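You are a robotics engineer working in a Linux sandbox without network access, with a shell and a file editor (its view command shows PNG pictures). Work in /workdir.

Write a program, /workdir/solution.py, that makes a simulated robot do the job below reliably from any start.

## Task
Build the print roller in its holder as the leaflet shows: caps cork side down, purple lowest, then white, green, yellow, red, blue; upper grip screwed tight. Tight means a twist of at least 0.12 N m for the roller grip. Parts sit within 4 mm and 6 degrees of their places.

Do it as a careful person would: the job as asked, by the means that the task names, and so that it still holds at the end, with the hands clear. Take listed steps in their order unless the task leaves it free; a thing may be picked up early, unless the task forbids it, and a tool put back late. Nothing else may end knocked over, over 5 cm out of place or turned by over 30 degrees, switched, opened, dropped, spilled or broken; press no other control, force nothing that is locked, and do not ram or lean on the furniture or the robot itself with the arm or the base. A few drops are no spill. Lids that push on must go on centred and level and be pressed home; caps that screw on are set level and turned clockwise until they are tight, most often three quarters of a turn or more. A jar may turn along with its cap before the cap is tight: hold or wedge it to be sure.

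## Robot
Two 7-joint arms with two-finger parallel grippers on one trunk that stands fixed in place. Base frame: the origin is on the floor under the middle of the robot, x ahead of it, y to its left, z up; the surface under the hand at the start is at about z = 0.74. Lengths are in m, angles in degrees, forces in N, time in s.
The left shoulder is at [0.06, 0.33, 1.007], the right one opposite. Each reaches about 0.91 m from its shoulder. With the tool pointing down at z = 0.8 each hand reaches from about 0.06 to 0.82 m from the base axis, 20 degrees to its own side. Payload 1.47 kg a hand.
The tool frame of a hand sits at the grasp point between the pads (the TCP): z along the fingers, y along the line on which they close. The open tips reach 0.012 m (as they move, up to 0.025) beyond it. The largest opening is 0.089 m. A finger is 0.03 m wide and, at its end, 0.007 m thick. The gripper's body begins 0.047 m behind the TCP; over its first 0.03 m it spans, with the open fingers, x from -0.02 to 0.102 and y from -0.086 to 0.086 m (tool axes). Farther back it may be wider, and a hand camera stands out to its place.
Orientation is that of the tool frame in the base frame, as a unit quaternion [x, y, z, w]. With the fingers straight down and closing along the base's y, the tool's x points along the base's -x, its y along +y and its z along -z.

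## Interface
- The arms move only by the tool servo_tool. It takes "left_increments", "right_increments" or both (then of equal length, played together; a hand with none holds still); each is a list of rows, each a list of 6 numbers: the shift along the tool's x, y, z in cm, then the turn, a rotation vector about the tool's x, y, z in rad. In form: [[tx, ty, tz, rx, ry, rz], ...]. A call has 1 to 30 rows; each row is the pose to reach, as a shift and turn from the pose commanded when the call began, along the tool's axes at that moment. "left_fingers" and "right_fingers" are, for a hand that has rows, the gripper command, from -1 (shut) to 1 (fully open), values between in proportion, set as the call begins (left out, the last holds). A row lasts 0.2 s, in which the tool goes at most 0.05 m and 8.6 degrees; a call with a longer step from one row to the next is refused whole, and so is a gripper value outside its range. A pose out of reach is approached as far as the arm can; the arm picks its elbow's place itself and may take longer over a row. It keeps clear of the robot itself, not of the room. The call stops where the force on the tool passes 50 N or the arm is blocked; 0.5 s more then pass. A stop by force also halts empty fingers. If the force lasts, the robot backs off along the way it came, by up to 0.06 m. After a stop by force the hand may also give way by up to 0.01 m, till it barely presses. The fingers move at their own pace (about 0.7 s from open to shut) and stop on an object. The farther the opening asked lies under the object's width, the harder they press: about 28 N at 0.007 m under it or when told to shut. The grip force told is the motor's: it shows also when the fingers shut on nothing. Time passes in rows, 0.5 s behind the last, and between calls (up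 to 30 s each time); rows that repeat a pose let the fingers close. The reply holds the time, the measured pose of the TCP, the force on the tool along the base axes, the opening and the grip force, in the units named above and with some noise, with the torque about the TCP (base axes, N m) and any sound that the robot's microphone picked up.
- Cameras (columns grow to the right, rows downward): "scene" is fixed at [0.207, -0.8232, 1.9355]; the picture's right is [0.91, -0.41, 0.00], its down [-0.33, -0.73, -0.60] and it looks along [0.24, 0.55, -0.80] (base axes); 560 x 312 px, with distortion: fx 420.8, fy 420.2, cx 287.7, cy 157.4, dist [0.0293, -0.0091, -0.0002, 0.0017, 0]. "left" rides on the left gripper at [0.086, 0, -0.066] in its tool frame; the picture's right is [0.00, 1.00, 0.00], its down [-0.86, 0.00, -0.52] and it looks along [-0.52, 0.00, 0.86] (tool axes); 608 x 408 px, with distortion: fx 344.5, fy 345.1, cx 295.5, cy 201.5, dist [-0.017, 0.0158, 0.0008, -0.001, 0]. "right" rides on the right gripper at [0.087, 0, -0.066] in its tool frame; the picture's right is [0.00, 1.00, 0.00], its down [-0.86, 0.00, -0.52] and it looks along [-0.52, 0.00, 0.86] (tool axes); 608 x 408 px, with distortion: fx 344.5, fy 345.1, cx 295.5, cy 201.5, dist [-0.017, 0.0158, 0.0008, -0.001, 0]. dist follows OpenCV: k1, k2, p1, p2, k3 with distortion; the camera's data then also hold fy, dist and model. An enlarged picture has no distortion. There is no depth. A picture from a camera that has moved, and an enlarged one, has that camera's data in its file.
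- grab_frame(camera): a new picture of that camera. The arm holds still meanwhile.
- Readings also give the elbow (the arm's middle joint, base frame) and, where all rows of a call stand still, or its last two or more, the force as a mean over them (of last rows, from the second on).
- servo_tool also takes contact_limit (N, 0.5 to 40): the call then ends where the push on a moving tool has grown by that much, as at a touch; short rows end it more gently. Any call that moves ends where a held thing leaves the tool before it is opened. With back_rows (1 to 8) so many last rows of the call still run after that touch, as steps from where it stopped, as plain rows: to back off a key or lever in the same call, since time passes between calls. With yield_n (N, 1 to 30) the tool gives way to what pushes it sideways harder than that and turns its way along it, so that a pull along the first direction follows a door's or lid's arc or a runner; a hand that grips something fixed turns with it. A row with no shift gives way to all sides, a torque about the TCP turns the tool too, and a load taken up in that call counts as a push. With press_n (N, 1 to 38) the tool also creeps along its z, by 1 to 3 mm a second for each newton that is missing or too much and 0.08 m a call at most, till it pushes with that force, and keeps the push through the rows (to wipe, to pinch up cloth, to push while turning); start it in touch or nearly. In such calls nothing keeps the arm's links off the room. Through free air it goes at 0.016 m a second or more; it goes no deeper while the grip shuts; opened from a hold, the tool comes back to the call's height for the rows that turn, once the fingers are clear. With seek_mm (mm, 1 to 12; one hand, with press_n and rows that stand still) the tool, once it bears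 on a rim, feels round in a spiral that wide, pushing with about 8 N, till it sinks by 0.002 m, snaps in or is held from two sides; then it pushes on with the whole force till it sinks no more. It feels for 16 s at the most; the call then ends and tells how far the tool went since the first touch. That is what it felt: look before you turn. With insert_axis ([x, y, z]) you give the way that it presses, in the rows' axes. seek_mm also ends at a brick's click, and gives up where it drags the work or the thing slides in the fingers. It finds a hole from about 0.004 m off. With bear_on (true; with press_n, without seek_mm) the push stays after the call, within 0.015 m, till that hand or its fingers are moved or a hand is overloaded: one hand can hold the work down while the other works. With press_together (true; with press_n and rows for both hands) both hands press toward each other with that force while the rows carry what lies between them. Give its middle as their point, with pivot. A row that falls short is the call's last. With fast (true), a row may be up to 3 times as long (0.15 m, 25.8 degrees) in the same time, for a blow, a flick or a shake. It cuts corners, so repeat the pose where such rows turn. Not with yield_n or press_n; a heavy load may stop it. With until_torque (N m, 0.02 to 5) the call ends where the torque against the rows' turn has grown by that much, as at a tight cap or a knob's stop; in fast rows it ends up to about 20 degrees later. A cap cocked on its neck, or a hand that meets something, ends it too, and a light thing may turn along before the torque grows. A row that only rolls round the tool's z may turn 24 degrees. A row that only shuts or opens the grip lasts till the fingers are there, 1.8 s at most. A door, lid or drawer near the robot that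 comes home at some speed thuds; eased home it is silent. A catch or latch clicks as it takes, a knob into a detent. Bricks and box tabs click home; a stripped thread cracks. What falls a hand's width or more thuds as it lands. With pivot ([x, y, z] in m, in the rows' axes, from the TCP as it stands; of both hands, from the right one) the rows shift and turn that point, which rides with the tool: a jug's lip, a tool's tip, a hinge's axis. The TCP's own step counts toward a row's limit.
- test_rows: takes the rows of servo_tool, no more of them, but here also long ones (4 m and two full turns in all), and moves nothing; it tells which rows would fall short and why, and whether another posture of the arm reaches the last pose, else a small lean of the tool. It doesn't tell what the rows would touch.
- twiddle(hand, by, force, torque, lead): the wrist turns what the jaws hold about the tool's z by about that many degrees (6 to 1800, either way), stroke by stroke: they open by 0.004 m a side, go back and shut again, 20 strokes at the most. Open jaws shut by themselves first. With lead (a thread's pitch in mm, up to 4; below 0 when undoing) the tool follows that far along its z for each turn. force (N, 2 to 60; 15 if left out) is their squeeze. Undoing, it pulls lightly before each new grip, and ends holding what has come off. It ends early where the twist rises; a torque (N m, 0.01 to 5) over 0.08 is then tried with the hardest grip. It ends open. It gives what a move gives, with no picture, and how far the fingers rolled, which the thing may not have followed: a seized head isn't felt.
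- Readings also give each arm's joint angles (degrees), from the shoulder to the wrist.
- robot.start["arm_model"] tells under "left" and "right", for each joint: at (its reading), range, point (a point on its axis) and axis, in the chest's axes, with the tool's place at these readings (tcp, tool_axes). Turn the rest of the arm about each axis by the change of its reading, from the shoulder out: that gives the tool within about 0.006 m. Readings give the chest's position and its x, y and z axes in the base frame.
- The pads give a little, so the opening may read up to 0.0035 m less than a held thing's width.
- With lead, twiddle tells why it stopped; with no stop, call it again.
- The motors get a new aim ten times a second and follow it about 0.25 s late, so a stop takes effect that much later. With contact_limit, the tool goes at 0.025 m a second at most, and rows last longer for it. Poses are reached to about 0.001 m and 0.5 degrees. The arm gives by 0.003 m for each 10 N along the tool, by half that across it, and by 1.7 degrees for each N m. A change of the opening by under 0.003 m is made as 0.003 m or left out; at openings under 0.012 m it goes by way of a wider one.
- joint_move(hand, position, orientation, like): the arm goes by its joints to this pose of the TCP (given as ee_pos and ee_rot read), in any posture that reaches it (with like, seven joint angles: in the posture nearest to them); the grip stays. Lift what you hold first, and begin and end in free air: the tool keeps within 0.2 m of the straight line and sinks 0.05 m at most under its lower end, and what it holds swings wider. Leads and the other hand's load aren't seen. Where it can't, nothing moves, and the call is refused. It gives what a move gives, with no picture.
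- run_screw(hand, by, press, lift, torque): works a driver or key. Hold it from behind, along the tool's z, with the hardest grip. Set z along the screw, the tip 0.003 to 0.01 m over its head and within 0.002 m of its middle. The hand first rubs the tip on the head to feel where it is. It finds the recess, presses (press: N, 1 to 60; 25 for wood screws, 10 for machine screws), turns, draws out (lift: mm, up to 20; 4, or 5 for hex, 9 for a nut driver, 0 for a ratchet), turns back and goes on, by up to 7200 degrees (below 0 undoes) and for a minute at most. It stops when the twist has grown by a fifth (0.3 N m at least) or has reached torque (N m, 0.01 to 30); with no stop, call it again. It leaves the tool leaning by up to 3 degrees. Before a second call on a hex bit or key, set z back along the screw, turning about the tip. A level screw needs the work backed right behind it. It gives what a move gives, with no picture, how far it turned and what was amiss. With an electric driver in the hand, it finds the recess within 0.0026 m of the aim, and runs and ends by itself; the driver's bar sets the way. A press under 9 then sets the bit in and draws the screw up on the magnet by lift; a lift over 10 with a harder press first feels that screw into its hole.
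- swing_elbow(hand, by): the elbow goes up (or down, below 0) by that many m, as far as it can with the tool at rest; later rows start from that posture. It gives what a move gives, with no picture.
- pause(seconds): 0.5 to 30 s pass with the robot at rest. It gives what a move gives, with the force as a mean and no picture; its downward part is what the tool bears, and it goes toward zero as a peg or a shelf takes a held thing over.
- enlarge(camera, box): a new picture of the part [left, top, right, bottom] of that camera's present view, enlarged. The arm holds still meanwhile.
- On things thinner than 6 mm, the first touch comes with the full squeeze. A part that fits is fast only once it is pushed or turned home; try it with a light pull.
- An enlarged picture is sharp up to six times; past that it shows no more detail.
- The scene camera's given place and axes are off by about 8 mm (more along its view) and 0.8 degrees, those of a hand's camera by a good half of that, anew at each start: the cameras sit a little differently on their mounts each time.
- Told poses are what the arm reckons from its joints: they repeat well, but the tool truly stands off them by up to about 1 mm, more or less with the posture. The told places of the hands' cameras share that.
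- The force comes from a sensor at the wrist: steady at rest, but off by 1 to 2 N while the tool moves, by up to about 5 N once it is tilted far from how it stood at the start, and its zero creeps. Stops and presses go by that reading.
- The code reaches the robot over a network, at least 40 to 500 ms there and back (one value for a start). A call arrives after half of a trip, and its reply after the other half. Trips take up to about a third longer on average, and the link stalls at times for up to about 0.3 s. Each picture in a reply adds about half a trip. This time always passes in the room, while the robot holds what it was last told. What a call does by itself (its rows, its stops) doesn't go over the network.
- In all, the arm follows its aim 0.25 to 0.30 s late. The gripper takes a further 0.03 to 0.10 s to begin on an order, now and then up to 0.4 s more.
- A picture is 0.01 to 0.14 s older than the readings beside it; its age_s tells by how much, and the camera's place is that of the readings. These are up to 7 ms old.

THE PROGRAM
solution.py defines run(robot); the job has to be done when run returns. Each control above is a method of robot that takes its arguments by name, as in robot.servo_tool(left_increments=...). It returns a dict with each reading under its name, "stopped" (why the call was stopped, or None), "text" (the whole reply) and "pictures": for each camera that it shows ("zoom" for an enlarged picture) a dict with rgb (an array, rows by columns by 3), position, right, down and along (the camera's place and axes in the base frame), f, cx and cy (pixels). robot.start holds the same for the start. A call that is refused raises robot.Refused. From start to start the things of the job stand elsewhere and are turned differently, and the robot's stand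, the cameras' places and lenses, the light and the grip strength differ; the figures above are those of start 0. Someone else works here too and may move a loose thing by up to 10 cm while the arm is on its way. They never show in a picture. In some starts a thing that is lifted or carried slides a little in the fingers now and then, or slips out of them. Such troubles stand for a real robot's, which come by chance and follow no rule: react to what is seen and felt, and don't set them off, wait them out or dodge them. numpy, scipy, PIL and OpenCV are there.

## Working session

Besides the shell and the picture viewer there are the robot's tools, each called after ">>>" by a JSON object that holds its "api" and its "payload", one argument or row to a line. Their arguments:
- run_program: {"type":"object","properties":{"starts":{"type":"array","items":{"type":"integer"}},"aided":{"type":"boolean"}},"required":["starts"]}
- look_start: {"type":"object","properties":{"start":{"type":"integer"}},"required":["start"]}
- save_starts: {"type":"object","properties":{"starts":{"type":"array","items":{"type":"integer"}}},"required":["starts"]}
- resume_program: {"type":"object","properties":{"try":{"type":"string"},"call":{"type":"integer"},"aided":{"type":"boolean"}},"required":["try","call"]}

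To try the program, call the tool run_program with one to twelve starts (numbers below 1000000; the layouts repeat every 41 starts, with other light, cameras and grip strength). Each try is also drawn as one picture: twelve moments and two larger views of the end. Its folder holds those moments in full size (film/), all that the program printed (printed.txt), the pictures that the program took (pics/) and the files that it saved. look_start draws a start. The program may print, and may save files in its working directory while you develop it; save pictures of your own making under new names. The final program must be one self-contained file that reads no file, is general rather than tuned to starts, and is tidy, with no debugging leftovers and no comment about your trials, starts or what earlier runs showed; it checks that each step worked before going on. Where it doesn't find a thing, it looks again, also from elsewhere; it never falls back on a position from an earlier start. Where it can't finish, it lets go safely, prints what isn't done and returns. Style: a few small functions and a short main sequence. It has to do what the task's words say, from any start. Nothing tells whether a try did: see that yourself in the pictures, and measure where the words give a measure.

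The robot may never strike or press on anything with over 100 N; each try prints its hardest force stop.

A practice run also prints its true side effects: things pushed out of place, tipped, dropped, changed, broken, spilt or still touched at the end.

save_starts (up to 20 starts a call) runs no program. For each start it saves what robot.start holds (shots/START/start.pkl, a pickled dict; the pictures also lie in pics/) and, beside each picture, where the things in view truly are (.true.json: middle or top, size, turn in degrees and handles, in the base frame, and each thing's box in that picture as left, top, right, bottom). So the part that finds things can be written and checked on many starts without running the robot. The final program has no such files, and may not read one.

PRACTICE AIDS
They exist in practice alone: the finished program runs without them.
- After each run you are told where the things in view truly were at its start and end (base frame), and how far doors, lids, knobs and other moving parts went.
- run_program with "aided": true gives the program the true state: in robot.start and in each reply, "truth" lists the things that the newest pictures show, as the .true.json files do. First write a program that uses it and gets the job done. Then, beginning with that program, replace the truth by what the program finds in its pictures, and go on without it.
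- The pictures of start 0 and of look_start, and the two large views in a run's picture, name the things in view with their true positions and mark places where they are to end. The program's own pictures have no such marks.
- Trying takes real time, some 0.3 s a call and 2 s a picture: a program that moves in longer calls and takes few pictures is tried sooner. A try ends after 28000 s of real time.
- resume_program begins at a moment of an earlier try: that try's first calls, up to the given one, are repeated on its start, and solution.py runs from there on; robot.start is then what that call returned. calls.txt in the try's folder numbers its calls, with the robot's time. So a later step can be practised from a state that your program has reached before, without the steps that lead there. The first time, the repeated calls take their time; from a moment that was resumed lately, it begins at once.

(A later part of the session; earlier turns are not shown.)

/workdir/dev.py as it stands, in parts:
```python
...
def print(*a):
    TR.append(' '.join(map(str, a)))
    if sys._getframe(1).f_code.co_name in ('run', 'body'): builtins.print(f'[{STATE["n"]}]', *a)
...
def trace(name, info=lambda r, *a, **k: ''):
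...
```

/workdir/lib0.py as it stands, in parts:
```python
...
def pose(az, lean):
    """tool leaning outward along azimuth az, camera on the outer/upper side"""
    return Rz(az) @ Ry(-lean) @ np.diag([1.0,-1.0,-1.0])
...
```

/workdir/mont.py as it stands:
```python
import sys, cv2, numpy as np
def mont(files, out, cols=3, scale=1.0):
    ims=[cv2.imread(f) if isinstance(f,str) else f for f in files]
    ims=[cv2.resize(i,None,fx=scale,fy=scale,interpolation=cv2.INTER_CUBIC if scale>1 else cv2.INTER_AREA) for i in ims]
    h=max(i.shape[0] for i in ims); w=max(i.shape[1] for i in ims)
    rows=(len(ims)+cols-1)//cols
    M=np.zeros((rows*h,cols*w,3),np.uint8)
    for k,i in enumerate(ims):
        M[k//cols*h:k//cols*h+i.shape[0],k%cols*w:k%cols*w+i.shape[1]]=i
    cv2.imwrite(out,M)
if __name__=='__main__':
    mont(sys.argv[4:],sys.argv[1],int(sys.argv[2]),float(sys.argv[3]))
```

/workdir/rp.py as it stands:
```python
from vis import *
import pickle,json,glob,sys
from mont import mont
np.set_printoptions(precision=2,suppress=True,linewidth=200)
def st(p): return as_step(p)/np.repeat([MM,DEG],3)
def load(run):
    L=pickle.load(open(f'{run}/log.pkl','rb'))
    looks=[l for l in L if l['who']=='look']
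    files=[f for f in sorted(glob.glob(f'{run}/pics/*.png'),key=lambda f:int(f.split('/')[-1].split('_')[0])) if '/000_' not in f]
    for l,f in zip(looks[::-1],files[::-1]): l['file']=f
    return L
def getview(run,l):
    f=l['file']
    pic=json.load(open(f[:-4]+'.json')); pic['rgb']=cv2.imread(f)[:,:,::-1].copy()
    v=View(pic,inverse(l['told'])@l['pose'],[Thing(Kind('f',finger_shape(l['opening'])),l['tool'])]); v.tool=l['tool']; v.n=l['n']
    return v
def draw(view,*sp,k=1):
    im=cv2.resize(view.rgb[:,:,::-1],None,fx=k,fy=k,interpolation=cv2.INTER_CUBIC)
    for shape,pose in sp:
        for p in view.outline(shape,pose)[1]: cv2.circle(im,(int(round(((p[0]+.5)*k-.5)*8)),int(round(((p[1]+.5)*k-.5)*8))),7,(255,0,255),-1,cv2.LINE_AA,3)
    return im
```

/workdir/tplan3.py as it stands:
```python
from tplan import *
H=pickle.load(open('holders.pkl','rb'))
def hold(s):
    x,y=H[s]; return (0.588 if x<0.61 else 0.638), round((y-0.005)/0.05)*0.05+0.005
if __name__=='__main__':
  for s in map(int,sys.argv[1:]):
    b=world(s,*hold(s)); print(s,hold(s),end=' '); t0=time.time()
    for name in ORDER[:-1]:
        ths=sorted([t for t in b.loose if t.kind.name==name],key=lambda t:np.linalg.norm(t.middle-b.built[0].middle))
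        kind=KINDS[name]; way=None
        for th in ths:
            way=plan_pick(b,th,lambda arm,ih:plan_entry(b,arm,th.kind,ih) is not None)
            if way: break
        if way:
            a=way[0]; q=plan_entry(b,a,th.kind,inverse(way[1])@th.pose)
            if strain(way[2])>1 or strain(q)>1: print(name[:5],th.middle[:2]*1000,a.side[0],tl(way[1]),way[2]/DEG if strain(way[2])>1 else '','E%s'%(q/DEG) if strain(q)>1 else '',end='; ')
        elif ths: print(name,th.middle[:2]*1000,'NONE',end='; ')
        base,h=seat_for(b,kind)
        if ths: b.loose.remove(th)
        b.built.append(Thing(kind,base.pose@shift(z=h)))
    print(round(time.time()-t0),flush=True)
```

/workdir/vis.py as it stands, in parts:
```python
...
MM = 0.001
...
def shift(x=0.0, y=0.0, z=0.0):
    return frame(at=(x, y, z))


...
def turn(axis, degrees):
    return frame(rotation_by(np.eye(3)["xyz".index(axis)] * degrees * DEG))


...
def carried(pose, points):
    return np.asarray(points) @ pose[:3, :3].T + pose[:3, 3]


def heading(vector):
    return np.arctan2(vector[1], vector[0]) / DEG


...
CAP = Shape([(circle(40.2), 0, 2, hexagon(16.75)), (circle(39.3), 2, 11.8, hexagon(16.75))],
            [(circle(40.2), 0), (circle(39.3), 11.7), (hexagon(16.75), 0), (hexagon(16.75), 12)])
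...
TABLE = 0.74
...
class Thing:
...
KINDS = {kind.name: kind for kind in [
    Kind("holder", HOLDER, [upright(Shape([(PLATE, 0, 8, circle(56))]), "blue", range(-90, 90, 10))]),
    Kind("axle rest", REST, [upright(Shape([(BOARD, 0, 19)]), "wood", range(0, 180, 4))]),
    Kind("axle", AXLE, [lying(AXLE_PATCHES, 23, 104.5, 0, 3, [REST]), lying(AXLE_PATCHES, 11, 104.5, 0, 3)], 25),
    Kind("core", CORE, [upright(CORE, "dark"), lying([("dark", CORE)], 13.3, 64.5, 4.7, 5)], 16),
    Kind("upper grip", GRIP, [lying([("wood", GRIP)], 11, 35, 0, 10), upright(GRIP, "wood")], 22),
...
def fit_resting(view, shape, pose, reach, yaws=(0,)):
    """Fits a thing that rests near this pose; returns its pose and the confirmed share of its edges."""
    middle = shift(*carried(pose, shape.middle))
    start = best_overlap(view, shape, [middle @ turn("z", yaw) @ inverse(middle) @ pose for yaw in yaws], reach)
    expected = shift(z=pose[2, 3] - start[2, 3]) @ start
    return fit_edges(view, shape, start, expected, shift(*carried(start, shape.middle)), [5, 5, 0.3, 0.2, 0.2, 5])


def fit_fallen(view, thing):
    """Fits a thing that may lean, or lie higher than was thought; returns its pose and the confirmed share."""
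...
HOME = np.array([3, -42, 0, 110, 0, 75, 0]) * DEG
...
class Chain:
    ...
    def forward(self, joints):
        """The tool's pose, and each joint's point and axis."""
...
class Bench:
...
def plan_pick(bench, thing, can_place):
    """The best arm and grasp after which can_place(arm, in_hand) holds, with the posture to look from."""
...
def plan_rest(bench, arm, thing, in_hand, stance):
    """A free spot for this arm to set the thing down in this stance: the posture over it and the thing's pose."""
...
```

```bash
cd /workdir; ls -la --time-style=full-iso runs/044_*/trace.txt runs/042_*/trace.txt | awk '{print $7,$9}'; for r in runs/044_*; do ls $r/pics/*.png | wc -l; done; ls runs/042_start54/pics/*.png | wc -l; awk '/DROP purple/,/DROP cork/' runs/044_start5/trace.txt | cut -c1-220
```

```text
17:02:24.819010203 runs/042_start48/trace.txt
17:03:44.130494838 runs/042_start49/trace.txt
17:05:31.404193021 runs/042_start50/trace.txt
17:06:53.414116533 runs/042_start51/trace.txt
17:03:51.712847843 runs/042_start52/trace.txt
17:03:31.715645055 runs/042_start53/trace.txt
17:05:08.789170429 runs/042_start54/trace.txt
17:01:54.042984077 runs/042_start55/trace.txt
17:03:06.017064517 runs/042_start56/trace.txt
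17:04:14.382052182 runs/042_start67/trace.txt
17:02:43.308325031 runs/042_start68/trace.txt
17:01:56.854577859 runs/042_start69/trace.txt
19:12:46.698777823 runs/044_start1/trace.txt
19:30:38.466942870 runs/044_start12/trace.txt
19:54:40.834869713 runs/044_start26/trace.txt
19:05:36.175333373 runs/044_start5/trace.txt
233
276
357
219
73
DROP purple cap rest [647.1 199.3 810. ]
   fit rise_of #127 share 0.92 [ 1.5  0.2  0.5 -0.1 -0.  -0.1]
   fit rise_of #127 share 0.19 [-0.3  0.1 -0.5 -0.  -0.   2.7]
rise_of [123-127] t=239 cpu=0.4 ('purple cap', None)
   fit examine #150 share 0.93 [ 0.3 -0.1  0.3 -0.1 -0.1  0.6]
Bench.examine [147-150] t=291 cpu=2.2 ('purple cap', np.True_, array([720.1, 200.2, 746.1]), 180)
Bench.survey [127-150] t=291 cpu=29.3 axle r(0.591,0.195|0.749) upper (0.536,-0.171|0.751) white (0.717,0.127|0.746) green (0.497,-0.068|0.746) yellow(0.459,0.101|0.746) red ca(0.466,0.317|0.746) blue c(0.740,-0.022|0.74
== purple cap at call 150
   fit examine #152 share 0.91 [-0.2  0.   0.1 -0.  -0.   0.1]
Bench.examine [150-152] t=297 cpu=2.3 ('purple cap', np.True_, array([719.9, 200.2, 746.3]), 180)
plan_pick [152-152] t=297 cpu=1.7 ('purple cap', None)
plan_pick [152-152] t=297 cpu=0.4 ('purple cap', ('left', 'az -15 lean 54', array([  5.1,  37.5,   3.5, 124.4,  -7.7, -35.7,   0.3])))
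   fit pick #156 share 0.98 [-0.2  0.1  0.2 -0.  -0.1  0.1]
pick [152-160] t=316 cpu=0.3 (array([717.9, 200.3, 746.5]), 'opening 40.7')
   fit see_held #164 share 0.96 [-0.   0.7  0.3  0.1  0.4  0. ]
   fit see_held #164 share 0.97 [-0.   0.7  0.3  0.1  0.3  0. ]
   fit see_held #164 share 0.97 [-0.   0.7  0.3  0.1  0.4  0. ]
  ! 166 servo_tool stopped in row 7 (left hand): the force on the tool changed by as much as was asked; the c []
set_down [160-168] t=332 cpu=0.4 [639.9 300.  760. ]
   fit examine #172 share 0.96 [-0.1  0.   0.1  0.  -0.1 -0.2]
Bench.examine [168-172] t=338 cpu=2.2 ('purple cap', np.True_, array([640.6, 297.2, 760.1]), 90)
plan_pick [172-172] t=338 cpu=0.0 ('purple cap', None)
plan_pick [172-172] t=338 cpu=0.1 ('purple cap', None)
plan_pick [172-172] t=338 cpu=0.1 ('purple cap', None)
   fit rise_of #180 share 0.98 [ 0.1  0.2  0.1  0.  -0.  -0.2]
   fit rise_of #180 share 0.26 [-1.   0.2 -1.8  0.  -0.3  1.1]
rise_of [176-180] t=351 cpu=0.4 ('purple cap', None)
   fit examine #202 share 0.64 [-0.2 -0.9 -0.   0.  -0.1  1.4]
Bench.examine [199-202] t=398 cpu=2.0 ('purple cap', np.True_, array([641.6, 301. , 765.9]), 90)
Bench.survey [180-202] t=398 cpu=26.2 axle r(0.590,0.195|0.749) upper (0.537,-0.171|0.751) white (0.717,0.127|0.746) green (0.497,-0.067|0.746) yellow(0.458,0.102|0.746) red ca(0.465,0.317|0.746) blue c(0.741,-0.023|0.74
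== purple cap at call 202
   fit examine #204 share 0.81 [ 0.1 -0.5 -0.1 -0.   0.1  0.3]
Bench.examine [202-204] t=403 cpu=2.1 ('purple cap', np.True_, array([641.2, 300.2, 765.8]), 90)
plan_pick [204-204] t=403 cpu=0.1 ('purple cap', ('left', 'az 2 lean -36', array([  17.5,   22.4,  -19.2,  131.3,  -28.5,   -9.9, -146.1])))
   fit pick #208 share 0.37 [-6.4 -0.5 -0.2  0.  -0.  -0.1]
pick [204-212] RAISED Trouble('the purple cap is not in the fingers')
   fit rise_of #220 share 0.98 [-0.4 -0.2  0.3  0.  -0.2  0.1]
   fit rise_of #220 share 0.29 [-0.9 -0.2 -2.8  0.  -0.2  1.8]
rise_of [216-220] t=433 cpu=0.6 ('purple cap', None)
   fit examine #242 share 0.72 [-0.3  0.8 -0.  -0.   0.   0.8]
Bench.examine [239-242] t=483 cpu=2.5 ('purple cap', np.True_, array([658.2, 228.9, 760. ]), 90)
Bench.survey [220-242] t=483 cpu=28.1 axle r(0.589,0.196|0.749) upper (0.536,-0.171|0.751) white (0.716,0.128|0.746) green (0.497,-0.067|0.746) yellow(0.458,0.101|0.746) red ca(0.465,0.317|0.746) blue c(0.740,-0.022|0.74
== purple cap at call 242
   fit examine #244 share 0.78 [-0.   0.4 -0.  -0.   0.  -0. ]
Bench.examine [242-244] t=488 cpu=2.2 ('purple cap', np.True_, array([658.2, 229.3, 759.9]), 90)
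plan_pick [244-244] t=488 cpu=0.1 ('purple cap', None)
plan_pick [244-244] t=488 cpu=0.1 ('purple cap', None)
plan_pick [244-244] t=488 cpu=0.1 ('purple cap', None)
119 purple cap rest [[([720, 200, 746], 179)], 'the hands have no way to the purple cap', [([642, 301, 766], 90)], 'the purple cap is not in the fingers', [([658, 229, 760], 90)], 'the hands have no way to the purple cap
plan_pick [248-248] t=497 cpu=0.3 ('cork ring', ('right', 'az 30 lean 40', array([ 16.2,  19.6,   7.2, 142. ,  -7.3, -21.4,  -0.1])))
   fit pick #253 share 0.86 [-0.2 -0.1  0.3 -0.   0.   0.1]
pick [248-257] t=511 cpu=0.3 (array([572.1, -79.2, 744.3]), 'opening 30.4')
DROP cork ring rest [659.  210.8 810.1]
```

```bash
cd /workdir && awk '/DROP yellow/,/DROP cork/' runs/044_start12/trace.txt | cut -c1-200; awk '/DROP red/,0' runs/044_start12/trace.txt | cut -c1-200
```

```text
DROP yellow cap rest [647.9 230.5 810.1]
   fit rise_of #643 share 0.96 [ 0.1 -0.   0.4 -0.   0.3  0.2]
   fit rise_of #643 share 0.41 [-1.2  0.6 -3.3  0.2 -0.7 -0.1]
rise_of [639-643] t=1596 cpu=0.8 ('yellow cap', None)
   fit examine #665 share 0.64 [ 0.3 -0.   0.2 -0.1 -0.   1.1]
Bench.examine [662-665] t=1652 cpu=2.8 ('yellow cap', np.True_, array([606.4, 227.9, 751.6]), 180)
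Bench.survey [643-665] t=1652 cpu=27.4 axle r(0.599,0.222|0.749) upper (0.544,-0.367|0.751) red ca(0.504,0.093|0.746) blue c(0.679,0.076|0.746) cork r(0.742,-0.357|0.744) cork r(0.629,-0.337|0.744) en
== yellow cap at call 665
   fit examine #667 share 0.93 [-0.1 -0.2  0.2 -0.  -0.   0.1]
Bench.examine [665-667] t=1659 cpu=2.5 ('yellow cap', np.True_, array([606.2, 227.8, 751.8]), 180)
plan_pick [667-667] t=1659 cpu=1.7 ('yellow cap', None)
plan_pick [667-667] t=1659 cpu=0.3 ('yellow cap', ('left', 'az -0 lean 54', array([ 20.9,  26.9,   0.4, 147. ,  23.2, -48.4,  -3.2])))
   fit pick #671 share 0.96 [-0.  -0.   0.1  0.  -0.   0.1]
pick [667-675] t=1682 cpu=0.3 (array([604.8, 227.7, 751.9]), 'opening 41.3')
   fit see_held #682 share 0.99 [0.1 0.8 0.9 0.2 0.8 0.5]
   fit see_held #682 share 0.99 [0.1 0.8 0.9 0.2 0.9 0.4]
   fit see_held #682 share 0.99 [0.1 0.8 0.9 0.3 0.8 0.5]
  ! 684 servo_tool stopped in row 8 (left hand): the force on the tool changed by as much as was asked; the c []
set_down [675-686] t=1720 cpu=0.3 [579.9 360.  760. ]
   fit examine #688 share 0.78 [ 0.  -0.9  0.1 -0.  -0.   1.4]
Bench.examine [686-688] t=1724 cpu=2.3 ('yellow cap', np.True_, array([580.3, 357.5, 764.8]), 89)
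plan_pick [688-688] t=1724 cpu=0.1 ('yellow cap', ('left', 'az -3 lean -28', array([-1.6, 42. , -0.5, 78.2, -2. , 87.9, -4.4])))
   fit pick #693 share 0.42 [ 3.8  0.4 -0.1  0.   0.  -2.7]
pick [688-697] RAISED Trouble('the yellow cap is not in the fingers')
   fit rise_of #705 share 0.94 [-0.1  0.2  0.4 -0.   0.3  0.3]
   fit rise_of #705 share 0.44 [-1.5  0.8 -3.3 -0.1 -0.4 -0.6]
rise_of [701-705] t=1758 cpu=0.5 ('yellow cap', None)
   fit examine #727 share 0.62 [ 0.   0.3  0.2  0.  -0.1  0.5]
Bench.examine [724-727] t=1816 cpu=2.9 ('yellow cap', np.True_, array([531. , 552.9, 762.1]), 86)
Bench.survey [705-727] t=1816 cpu=29.7 axle r(0.599,0.222|0.749) upper (0.544,-0.369|0.751) red ca(0.504,0.092|0.746) blue c(0.679,0.076|0.746) cork r(0.742,-0.357|0.744) cork r(0.629,-0.337|0.744) en
== yellow cap at call 727
   fit examine #729 share 0.64 [-0.2  0.2 -0.  -0.   0.  -0.3]
Bench.examine [727-729] t=1825 cpu=2.9 ('yellow cap', np.True_, array([530.8, 553.2, 762.1]), 86)
plan_pick [729-729] t=1825 cpu=0.1 ('yellow cap', None)
plan_pick [729-729] t=1825 cpu=0.1 ('yellow cap', None)
plan_pick [729-729] t=1825 cpu=0.0 ('yellow cap', None)
   fit rise_of #735 share 0.96 [-0.1 -0.1  0.2 -0.1  0.3  0.3]
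   fit rise_of #735 share 0.46 [-1.4  0.5 -3.5  0.1 -0.6 -0.8]
rise_of [733-735] t=1838 cpu=0.2 ('yellow cap', None)
   fit examine #757 share 0.74 [ 0.1 -0.2 -0.1 -0.   0.1  0.5]
Bench.examine [754-757] t=1899 cpu=2.9 ('yellow cap', np.True_, array([530.7, 553.4, 760.4]), 91)
Bench.survey [735-757] t=1899 cpu=30.7 axle r(0.601,0.224|0.749) upper (0.544,-0.369|0.751) red ca(0.503,0.093|0.746) blue c(0.679,0.076|0.746) cork r(0.742,-0.357|0.744) cork r(0.629,-0.337|0.744) en
== yellow cap at call 757
   fit examine #759 share 0.86 [ 0.   0.   0.  -0.   0.  -0.3]
Bench.examine [757-759] t=1907 cpu=2.9 ('yellow cap', np.True_, array([530.7, 553.4, 760.4]), 91)
plan_pick [759-759] t=1907 cpu=0.0 ('yellow cap', None)
plan_pick [759-759] t=1907 cpu=0.0 ('yellow cap', None)
plan_pick [759-759] t=1907 cpu=0.0 ('yellow cap', None)
635 yellow cap rest [[([606, 228, 752], 179)], 'the yellow cap is not in the fingers', [([531, 553, 762], 86)], 'the hands have no way to the yellow cap', [([531, 553, 760], 90)], 'the hands have no w
plan_pick [763-763] t=1917 cpu=0.1 ('cork ring', ('right', 'az -0 lean 40', array([ -2. ,  19.3,   0.6, 142.4,  -2. , -21.7,   0.7])))
   fit pick #767 share 0.84 [ 0.  -0.2  0.5 -0.  -0.   0.1]
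pick [763-771] t=1934 cpu=0.2 (array([ 628.8, -336.8,  744.4]), 'opening 30.7')
DROP cork ring rest [565.4 190.3 809.9]
DROP red cap holder [559.1 127.1 829.4]
   fit rise_of #858 share 0.87 [-0.1  0.2  0.3  0.   0.1 -0.1]
   fit rise_of #858 share 0.32 [-1.1  1.2 -2.5 -0.3 -0.3  9.7]
rise_of [855-858] t=2148 cpu=0.4 ('red cap', None)
   fit examine #880 share 0.71 [-0.2  0.3  0.   0.   0.   1.2]
Bench.examine [877-880] t=2213 cpu=2.9 ('red cap', np.True_, array([560.4, 159.1, 760.1]), 90)
   fit examine #884 share 0.72 [-0.1 -0.4 -0.1 -0.   0.   0.1]
Bench.examine [880-884] t=2230 cpu=3.4 ('yellow cap', np.True_, array([528.8, 553.4, 757.7]), 90)
Bench.survey [858-884] t=2230 cpu=41.5 axle r(0.600,0.222|0.749) upper (0.545,-0.368|0.751) blue c(0.679,0.076|0.746) cork r(0.742,-0.357|0.744) end di(0.726,0.143|0.744) red ca(0.560,0.159|0.760) yel
== red cap at call 884
   fit examine #886 share 0.69 [-0.1 -0.1 -0.1  0.   0.   0.4]
Bench.examine [884-886] t=2239 cpu=3.1 ('red cap', np.True_, array([560.3, 153.8, 753.8]), 90)
plan_pick [886-886] t=2239 cpu=0.1 ('red cap', ('left', 'az -88 lean -36', array([  3.1,  22.4,   5.7, 118.8,  50.7,  44.5,  60.9])))
   fit pick #891 share 0.52 [-0.2 -2.2  0.2  0.   0.   4.6]
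  ! 893 servo_tool stopped in row 8 (left hand): the force on the tool changed by as much as was asked; the c []
pick [886-896] t=2261 cpu=0.4 (array([559.6, 150.4, 754. ]), 'opening 41.6')
   fit see_held #902 share 0.73 [-1.5  1.  -6.7 -0.1  0.4  0.6]
   fit see_held #902 share 0.73 [-1.6  0.9 -6.5 -0.2  0.3  0.2]
   fit see_held #902 share 0.77 [-1.4  1.  -6.7 -0.2  0.1  0.4]
  ! 904 servo_tool stopped in row 8 (left hand): the force on the tool changed by as much as was asked; the c []
set_down [896-906] t=2292 cpu=0.3 [580.  360.  745.9]
   fit examine #929 share 0.92 [ 0.4 -0.2 -0.   0.   0.  -2.2]
Bench.examine [926-929] t=2355 cpu=3.0 ('red cap', np.True_, array([579.9, 360.1, 745.8]), 180)
   fit examine #931 share 0.65 [-0.2 -0.1  0.1  0.  -0.1 -1.2]
Bench.examine [929-931] t=2365 cpu=3.2 ('yellow cap', np.True_, array([530. , 553.2, 760.1]), 90)
Bench.survey [906-931] t=2365 cpu=41.5 axle r(0.600,0.222|0.749) upper (0.544,-0.367|0.751) blue c(0.679,0.076|0.746) cork r(0.742,-0.357|0.744) end di(0.726,0.143|0.744) red ca(0.580,0.360|0.746) yel
   fit rise_of #937 share 0.90 [-0.  -0.   0.2  0.   0.2 -0. ]
   fit rise_of #937 share 0.26 [-1.2  0.9 -2.6 -0.3 -0.3  9.9]
rise_of [935-937] t=2382 cpu=0.2 ('red cap', None)
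   fit examine #959 share 0.94 [-0.1  0.1  0.  -0.   0.  -2.2]
Bench.examine [956-959] t=2448 cpu=3.3 ('red cap', np.True_, array([580.1, 360. , 745.9]), 180)
   fit examine #961 share 0.63 [-0.   0.3  0.1  0.  -0.1 -1.2]
Bench.examine [959-961] t=2459 cpu=3.2 ('yellow cap', np.True_, array([529.9, 553.5, 760.1]), 90)
Bench.survey [937-961] t=2459 cpu=43.7 axle r(0.600,0.222|0.749) upper (0.544,-0.369|0.751) blue c(0.679,0.076|0.746) cork r(0.742,-0.357|0.744) end di(0.726,0.143|0.744) red ca(0.580,0.360|0.746) yel
== red cap at call 961
   fit examine #963 share 0.93 [ 0.1 -0.1  0.1 -0.   0.  -0.2]
Bench.examine [961-963] t=2468 cpu=3.3 ('red cap', np.True_, array([580.3, 359.8, 745.9]), 180)
plan_pick [963-963] t=2468 cpu=3.4 ('red cap', None)
plan_pick [963-963] t=2468 cpu=0.5 ('red cap', ('left', 'az -0 lean 54', array([ -6.4,  25.4,  -0.5, 154.9,  -7.1, -54.3,   0.2])))
   fit pick #968 share 0.88 [-0.3  0.1  0.2 -0.  -0.   0.2]
pick [963-972] t=2491 cpu=0.4 (array([579.1, 359.9, 746.1]), 'opening 41.3')
   fit see_held #978 share 0.99 [-0.1  0.7  1.   0.   1.1  0. ]
   fit see_held #978 share 0.99 [-0.1  0.7  1.   0.   1.1  0. ]
   fit see_held #978 share 0.99 [-0.1  0.7  1.   0.   1.1  0. ]
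  ! 980 servo_tool stopped in row 8 (left hand): the force on the tool changed by as much as was asked; the c []
set_down [972-982] t=2526 cpu=0.4 [579.9 360.  760. ]
   fit examine #986 share 0.93 [-0.1  0.7  0.  -0.  -0.  -0.2]
Bench.examine [982-986] t=2536 cpu=3.1 ('red cap', np.True_, array([580.2, 360. , 760. ]), 90)
plan_pick [986-986] t=2536 cpu=0.1 ('red cap', ('left', 'az -10 lean -29', array([-0.4, 42.8, -0.6, 77.9, -5. , 87.8, -9.8])))
   fit pick #991 share 0.86 [-0.8  0.3 -0.3  0.   0.1  1.1]
pick [986-995] t=2556 cpu=0.4 (array([579.5, 360.9, 759.7]), 'opening 41.6')
   fit see_held #999 share 0.84 [ 0.   0.7 -1.3 -0.2  0.7  0. ]
   fit see_held #999 share 0.84 [ 0.   0.7 -1.3 -0.2  0.7  0.1]
   fit see_held #999 share 0.84 [ 0.   0.7 -1.3 -0.2  0.7  0. ]
  ! 1001 servo_tool stopped in row 8 (left hand): the force on the tool changed by as much as was asked; the c []
set_down [995-1003] t=2575 cpu=0.4 [580.  360.  745.9]
   fit examine #1026 share 0.85 [ 0.2 -0.4 -0.2  0.1 -0.   1.7]
Bench.examine [1023-1026] t=2640 cpu=3.3 ('red cap', np.True_, array([580.5, 359.5, 745.7]), 0)
   fit examine #1028 share 0.75 [ 0.4 -0.1 -0.1 -0.   0.1 -0.2]
Bench.examine [1026-1028] t=2651 cpu=3.3 ('yellow cap', np.True_, array([529.2, 552.9, 757.9]), 90)
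Bench.survey [1003-1028] t=2651 cpu=38.2 axle r(0.599,0.223|0.749) upper (0.544,-0.369|0.751) red ca(0.580,0.359|0.746) blue c(0.679,0.076|0.746) cork r(0.742,-0.357|0.744) end di(0.726,0.143|0.744) y
plan_pick [1028-1028] t=2651 cpu=0.2 ('red cap', ('left', 'az -0 lean 40', array([ -7.8,  14.2,   0.8, 151.7, -10. , -26. ,   3.4])))
   fit pick #1032 share 0.86 [-0.1  0.2  0.2 -0.  -0.   0.2]
pick [1028-1036] t=2673 cpu=0.3 (array([579.9, 359.6, 746. ]), 'opening 41.6')
   fit see_held #1040 share 0.86 [ 0.4  0.6  0.7 -0.  -1.  -0.2]
   fit see_held #1040 share 0.86 [ 0.4  0.6  0.7 -0.  -1.  -0.2]
   fit see_held #1040 share 0.86 [ 0.5  0.6  0.7 -0.  -1.  -0.2]
   fit see_base #1040 share 0.84 [ 0.2 -0.1  0.1 -0.   0.2 -2.6]
line_up [1036-1042] t=2693 cpu=0.4 (0, 'az -60 lean 41', array([-33.9,   9.2,  58.8, 120.4,  38.4,  26.3, -68.3]), array([ 0.4, -0.3, -0.3, -0. , -0. , -0.2]), 'z 990.7')
lower [1042-1044] t=2700 cpu=0.0 (True, array([-0.3,  0.1,  0.3]), 'z 924.5', 'lag 0.4')
   fit rise_of #1048 share 0.33 [-0.  -0.  -0.  -0.1 -0.1 -0.5]
   fit rise_of #1048 share 0.89 [ 1.   0.1 -1.1 -0.3  0.8  0.1]
rise_of [1046-1048] t=2708 cpu=0.3 ('red cap', np.float64(-1.1))
851 red cap holder [[([560, 159, 760], 90)], 'no red cap lies ready in sight', [([580, 360, 746], 179)], 'OK']
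```

```bash
cd /workdir && cat > t33.py <<'E'
from rp import *
import collections,re
# pick shares by kind
S=collections.defaultdict(list)
for f in glob.glob('runs/04[2-4]_*/trace.txt')+glob.glob('runs/039_*/trace.txt'):
    name=None
    for l in open(f):
        m=re.match(r"plan_pick .*\('([a-z ]+)', \(",l)
        if m: name=m.group(1)
        m=re.match(r"   fit pick #\d+ share ([\d.]+)",l)
        if m: S[name.split()[-1]].append(float(m.group(1)))
for k,v in S.items(): print(k,len(v),sorted(v)[:14])
# on-edge examinations
ims=[]
for run,ns in (('runs/044_start5',(172,202,204,242,244)),('runs/044_start12',(688,727,729,757,759,880,884,886,931,961,986))):
    L=load(run)
    for n in ns:
        v=getview(run,[l for l in L if l['who']=='look' and l['n']==n][0])
        e=[l for l in L if l['who']=='examine' and l['n']==n][0]
        t=Thing(KINDS['red cap'],shift(z=0.76-carried(e['start'],CAP.middle)[2])@e['start'])
        r=fit_resting(v,CAP,t.pose,15*MM,range(-30,30,3)); f=fit_fallen(v,t)
        mid=carried(f[0],CAP.middle); ray=mid-v.pose[:3,3]
        g=shift(*ray*(0.7605-mid[2])/ray[2])@f[0]
        print(n,'rest',round(r[1],2),carried(r[0],CAP.middle)*1000,round(heading(r[0][:3,2])),'fallen',round(f[1],2),mid*1000,round(heading(f[0][:3,2])),round(np.degrees(np.arccos(f[0][2,2]))),'grounded',carried(g,CAP.middle)*1000)
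        if len(ims)<8 and n in(202,242,688,727,880,886,986,172): ims.append(cv2.resize(draw(v,(CAP,f[0])),(456,306)))
cv2.imwrite('v/a.png',np.vstack([np.hstack(ims[:4]),np.hstack(ims[4:8])]))
E
python3 t33.py
```

```text
axle 24 [0.86, 0.89, 0.9, 0.9, 0.9, 0.91, 0.92, 0.93, 0.93, 0.94, 0.95, 0.95, 0.95, 0.95]
core 24 [0.84, 0.87, 0.9, 0.9, 0.91, 0.91, 0.92, 0.93, 0.93, 0.94, 0.95, 0.95, 0.96, 0.96]
cap 171 [0.35, 0.37, 0.42, 0.52, 0.61, 0.66, 0.66, 0.67, 0.67, 0.68, 0.68, 0.72, 0.72, 0.72]
ring 131 [0.52, 0.75, 0.75, 0.76, 0.76, 0.77, 0.77, 0.77, 0.77, 0.77, 0.78, 0.79, 0.79, 0.79]
disc 20 [0.75, 0.81, 0.82, 0.82, 0.83, 0.86, 0.86, 0.86, 0.87, 0.88, 0.89, 0.89, 0.89, 0.9]
grip 45 [0.86, 0.88, 0.9, 0.91, 0.91, 0.92, 0.92, 0.93, 0.93, 0.94, 0.94, 0.94, 0.94, 0.94]
172 rest 0.96 [640.57 297.19 760.11] 3 fallen 0.84 [641.57 299.14 763.13] 3 88 grounded [641.25 297.48 760.5 ]
202 rest 0.64 [640.84 296.64 759.98] -177 fallen 0.85 [641.47 299.99 764.89] -178 90 grounded [640.8  297.19 760.5 ]
204 rest 0.75 [640.42 297.61 760.02] -177 fallen 0.74 [641.1  308.37 769.77] -180 84 grounded [639.8  302.99 760.5 ]
242 rest 0.72 [658.23 228.9  759.99] 11 fallen 0.77 [658.35 228.9  760.6 ] 11 88 grounded [658.41 228.87 760.5 ]
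244 rest 0.78 [658.19 229.27 759.95] 11 fallen 0.82 [658.46 229.14 759.48] 11 90 grounded [657.89 229.37 760.5 ]
688 rest 0.78 [579.79 352.8  760.06] -2 fallen 0.93 [580.24 357.57 764.92] -3 89 grounded [580.28 354.71 760.5 ]
727 rest 0.64 [530.12 552.97 760.14] -167 fallen 0.7 [530.97 552.95 762.16] -166 86 grounded [529.95 552.86 760.5 ]
729 rest 0.56 [529.56 553.06 760.11] -167 fallen 0.74 [528.29 552.92 757.59] -167 91 grounded [530.07 553.14 760.5 ]
757 rest 0.73 [530.29 553.22 759.9 ] 13 fallen 0.86 [528.92 553.36 757.46] 13 90 grounded [530.79 553.57 760.5 ]
759 rest 0.9 [530.48 553.36 760.07] 14 fallen 0.92 [530.11 553.47 759.5 ] 13 90 grounded [530.72 553.54 760.5 ]
880 rest 0.72 [560.29 159.06 760.1 ] 92 fallen 0.71 [561.06 159.29 760.62] 90 90 grounded [561.09 159.22 760.5 ]
884 rest 0.72 [529.99 553.27 759.93] 13 fallen 0.81 [528.77 553.4  757.73] 13 90 grounded [530.48 553.63 760.5 ]
886 rest 0.69 [559.17 157.86 759.92] 92 fallen 0.78 [559.27 157.16 758.7 ] 92 89 grounded [559.01 158.21 760.5 ]
931 rest 0.64 [529.96 553.25 760.06] -167 fallen 0.67 [530.49 553.17 761.51] -166 86 grounded [529.87 553.08 760.5 ]
961 rest 0.64 [529.87 553.47 760.09] -167 fallen 0.7 [530.44 553.45 761.66] -166 86 grounded [529.73 553.37 760.5 ]
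986 rest 0.93 [580.25 360.05 760.02] -10 fallen 0.94 [580.26 360.29 760.28] -10 90 grounded [580.26 360.42 760.5 ]
```

View /workdir/v/a.png

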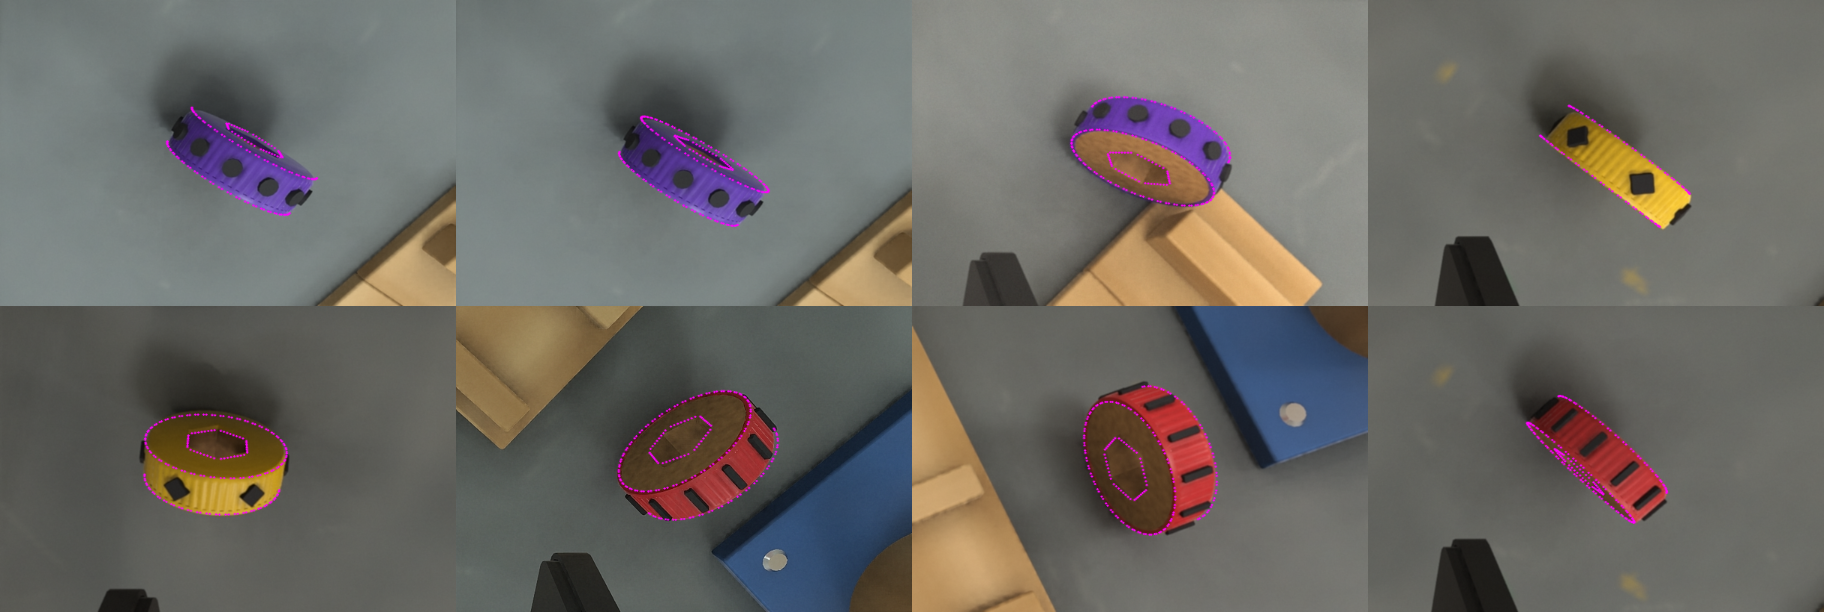

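```bash
cd /workdir && grep -n -A3 "fit pick #[0-9]* share 0\.\(35\|52\|61\)" runs/04[2-4]_*/trace.txt runs/039_*/trace.txt | cut -c1-190; cat ed.py; cat dry.py | head -60
```

```text
runs/044_start12/trace.txt:46:   fit pick #153 share 0.35 [-0.1  0.3  0.2 -0.   0.  -0.8]
runs/044_start12/trace.txt-47-pick [149-157] t=372 cpu=0.3 (array([625.8, 212.2, 749. ]), 'opening 41.6')
runs/044_start12/trace.txt-48-   fit see_held #160 share 0.95 [ 3.1  0.8 -1.3  0.2 -1.7  0.5]
runs/044_start12/trace.txt-49-   fit see_held #160 share 0.95 [ 3.1  0.8 -1.3  0.2 -1.7  0.5]
--
runs/044_start12/trace.txt:305:   fit pick #817 share 0.52 [ 0.2 -0.4 -0.  -0.  -0.  -0. ]
runs/044_start12/trace.txt-306-pick [814-821] t=2077 cpu=0.2 (array([565.1, 185. , 744. ]), 'opening 30.4')
runs/044_start12/trace.txt-307-   fit see_held #824 share 0.79 [ 3.6  0.6 -3.   0.1 -9.4  0.1]
runs/044_start12/trace.txt-308-   fit see_held #824 share 0.79 [ 3.6  0.6 -3.   0.1 -9.4  0.1]
--
runs/044_start12/trace.txt:335:   fit pick #891 share 0.52 [-0.2 -2.2  0.2  0.   0.   4.6]
runs/044_start12/trace.txt-336-  ! 893 servo_tool stopped in row 8 (left hand): the force on the tool changed by as much as was asked; the c []
runs/044_start12/trace.txt-337-pick [886-896] t=2261 cpu=0.4 (array([559.6, 150.4, 754. ]), 'opening 41.6')
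runs/044_start12/trace.txt-338-   fit see_held #902 share 0.73 [-1.5  1.  -6.7 -0.1  0.4  0.6]
--
runs/044_start5/trace.txt:190:   fit pick #517 share 0.61 [-0.2  0.   0.1 -0.   0.   0.2]
runs/044_start5/trace.txt-191-pick [513-521] t=1048 cpu=0.3 (array([617.1, 206.2, 750.4]), 'opening 41.6')
runs/044_start5/trace.txt-192-   fit see_held #523 share 0.95 [ 1.6  0.6 -1.1 -0.2 -1.5 -0.2]
runs/044_start5/trace.txt-193-   fit see_held #523 share 0.95 [ 1.6  0.6 -1.1 -0.2 -1.5 -0.2]
def sub(path, old, new):
    s = open(path).read()
    assert s.count(old) == 1, (path, old[:50], s.count(old))
    open(path, 'w').write(s.replace(old, new))
# kinematic dry run of the whole job: true poses instead of pictures
import vis, pickle, sys, time, types, random
from vis import *
from tplan3 import world, hold
np.set_printoptions(precision=0,suppress=True,linewidth=200)
def scatter(w,n):
    rng=np.random.default_rng(n); hx,hy=w.built[0].pose[:2,3]
    for t in w.loose:
        if t.shape in (AXLE,REST,BOTTLE_CAP): continue
        for _ in range(50):
            c=shift(*t.middle); a=rng.uniform(0,6.28); r=rng.uniform(0,0.1)
            new=Thing(t.kind,shift(r*np.cos(a),r*np.sin(a))@c@turn('z',rng.uniform(0,360))@inverse(c)@t.pose)
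            pts=new.balls()[:,:3]
            if min(o.distance(pts).min() for o in w.loose+w.built if o is not t)>t.shape.radius+0.025 and pts[:,0].min()>0.33 and pts[:,1].max()<w.wall-0.07 and (pts[:,0].max()<hx+0.16 or (pts[:,1].min()>hy+0.24 and pts[:,0].max()<0.9)):
                t.pose=new.pose; break
class Fake:
    class Refused(Exception): pass
    def __init__(s,n):
        s.start=pickle.load(open(f'shots/{n%30}/start.pkl','rb')); s.w=world(n%30,*hold(n%30)); n>=30 and scatter(s.w,n); s.n=0; s.notes=[]
        s.ch={k:Chain(s.start,k) for k in('left','right')}; s.q={k:np.array(s.start[k+'_joint angles'])*DEG for k in s.ch}
        s.aim={k:s.ch[k].forward(s.q[k])[0] for k in s.ch}; s.op={k:0.089 for k in s.ch}
    def reply(s,stopped=None):
        s.n+=1; r=dict(stopped=stopped)
        for k in s.ch:
            p=s.ch[k].forward(s.q[k])[0]
            r.update({k+'_ee_pos':p[:3,3],k+'_ee_rot':Rotation.from_matrix(p[:3,:3]).as_quat(),k+'_joint angles':s.q[k]/DEG,k+'_opening':s.op[k],k+'_ft_force':np.zeros(3),k+'_moment':np.zeros(3)})
        return r
    def pause(s,seconds): return s.reply()
    def twiddle(s,**k): return s.reply('twist')
    def joint_move(s,hand,position,orientation,like):
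        s.q[hand]=np.array(like)*DEG; s.aim[hand]=s.ch[hand].forward(s.q[hand])[0]; return s.reply()
    def servo_tool(s,**kw):
        for k in s.ch:
            if k+'_fingers' in kw:
                w=(kw[k+'_fingers']+1)/2*0.089; s.op[k]=w+0.009 if w<s.op[k]-0.02 and w<0.035 else w
            A=s.aim[k]
            for row in kw.get(k+'_increments',[]):
                T=A@nudge(np.array(row)/[100,100,100,1,1,1]); q=s.ch[k].solve(T,s.q[k])
                if q is None: s.notes.append('short:'+sys._getframe(3).f_code.co_name)
                else: s.q[k]=q
                s.aim[k]=T
        return s.reply('torque' if 'until_torque' in kw else None)
dummy=types.SimpleNamespace(screens=[])
Arm.look=lambda s,*a,**k: types.SimpleNamespace(screens=[])
def cal(bench,arm):
    next(bench.views_from(arm,SURVEY)); h=arm.robot.w.built[0]; top=carried(h.pose,HOLDER.length*UP); n=0
    for aside, lean in ((-45, 12), (45, 12), (35, 50), (0, 31), (-35, 50)):
        tool = leaning(heading(top - arm.chain.shoulder) + aside, lean)
        eye = top - (tool @ CAMERA)[:3, :3] @ [0, -0.03, 0.26]
        joints = bench.posture(arm, [shift(*eye - (tool @ CAMERA)[:3, 3]) @ tool])
        if joints is not None: bench.travel(arm,joints); n+=1
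    if n<4: arm.robot.notes.append(f'cal {n}')
    bench.built=[h]
vis.calibrate=cal
def survey(b,names):
    w=b.arms[0].robot.w
    for places in (SURVEY+b.sought,WIDER_SURVEY):
        n=sum(1 for a in b.arms for v in b.views_from(a,places))
        if n<len(places): b.arms[0].robot.notes.append(f'views {n}/{len(places)}')
        b.floor,b.foot,b.wall=TABLE,w.foot,min(w.wall,0.68); b.loose=w.loose=[t for t in w.loose if t.middle[2]<0.81]
```

```bash
cd /workdir && cat > t34.py <<'E'
# after setting a cap on edge: how far out can it be taken again from the other side?
from rp import *
class R: pass
rb=R(); rb.start=pickle.load(open('shots/12/start.pkl','rb')); rb.Refused=Exception
b=Bench(rb); b.floor=TABLE; b.foot=np.array([[.79,-.6],[.8,.27]]); b.wall=.618
b.built=[Thing(KINDS['holder'],shift(.589,.055,.74))]
for a in b.arms: a.joints=HOME.copy(); a.pose=a.chain.forward(HOME)[0]
k=KINDS['red cap']
for y in (0.18,0.24,0.3,0.36,0.42,-0.18,-0.3):
    row=[]
    for x in np.arange(0.4,0.71,0.06):
        arm=b.arms[y<0]; h=heading(np.array([x,y])-arm.chain.shoulder[:2]); out=''
        for flip in (0,180):
            t=Thing(k,shift(x,y,TABLE)@turn('z',h+flip)@k.upsets[0].pose); b.loose=[t]
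            w=plan_pick(b,t,lambda a,ih: plan_rest(b,a,t,ih,k.stances[0]))
            out+=w[0].side[0] if w else '-'
        row.append(f'{x:.2f}:{out}({np.hypot(x-.06,abs(y)-.33):.2f})')
    print(y,*row)
E
python3 t34.py
```

```text
0.18 0.40:lr(0.37) 0.46:lr(0.43) 0.52:ll(0.48) 0.58:ll(0.54) 0.64:-l(0.60) 0.70:-l(0.66)
0.24 0.40:lr(0.35) 0.46:lr(0.41) 0.52:ll(0.47) 0.58:ll(0.53) 0.64:-l(0.59) 0.70:-l(0.65)
0.3 0.40:lr(0.34) 0.46:lr(0.40) 0.52:lr(0.46) 0.58:ll(0.52) 0.64:-l(0.58) 0.70:-l(0.64)
0.36 0.40:lr(0.34) 0.46:l-(0.40) 0.52:ll(0.46) 0.58:ll(0.52) 0.64:-l(0.58) 0.70:-l(0.64)
0.42 0.40:l-(0.35) 0.46:l-(0.41) 0.52:ll(0.47) 0.58:ll(0.53) 0.64:-l(0.59) 0.70:-l(0.65)
-0.18 0.40:rl(0.37) 0.46:rl(0.43) 0.52:rr(0.48) 0.58:rr(0.54) 0.64:-r(0.60) 0.70:-r(0.66)
-0.3 0.40:rl(0.34) 0.46:rl(0.40) 0.52:rl(0.46) 0.58:rr(0.52) 0.64:-r(0.58) 0.70:-r(0.64)
```

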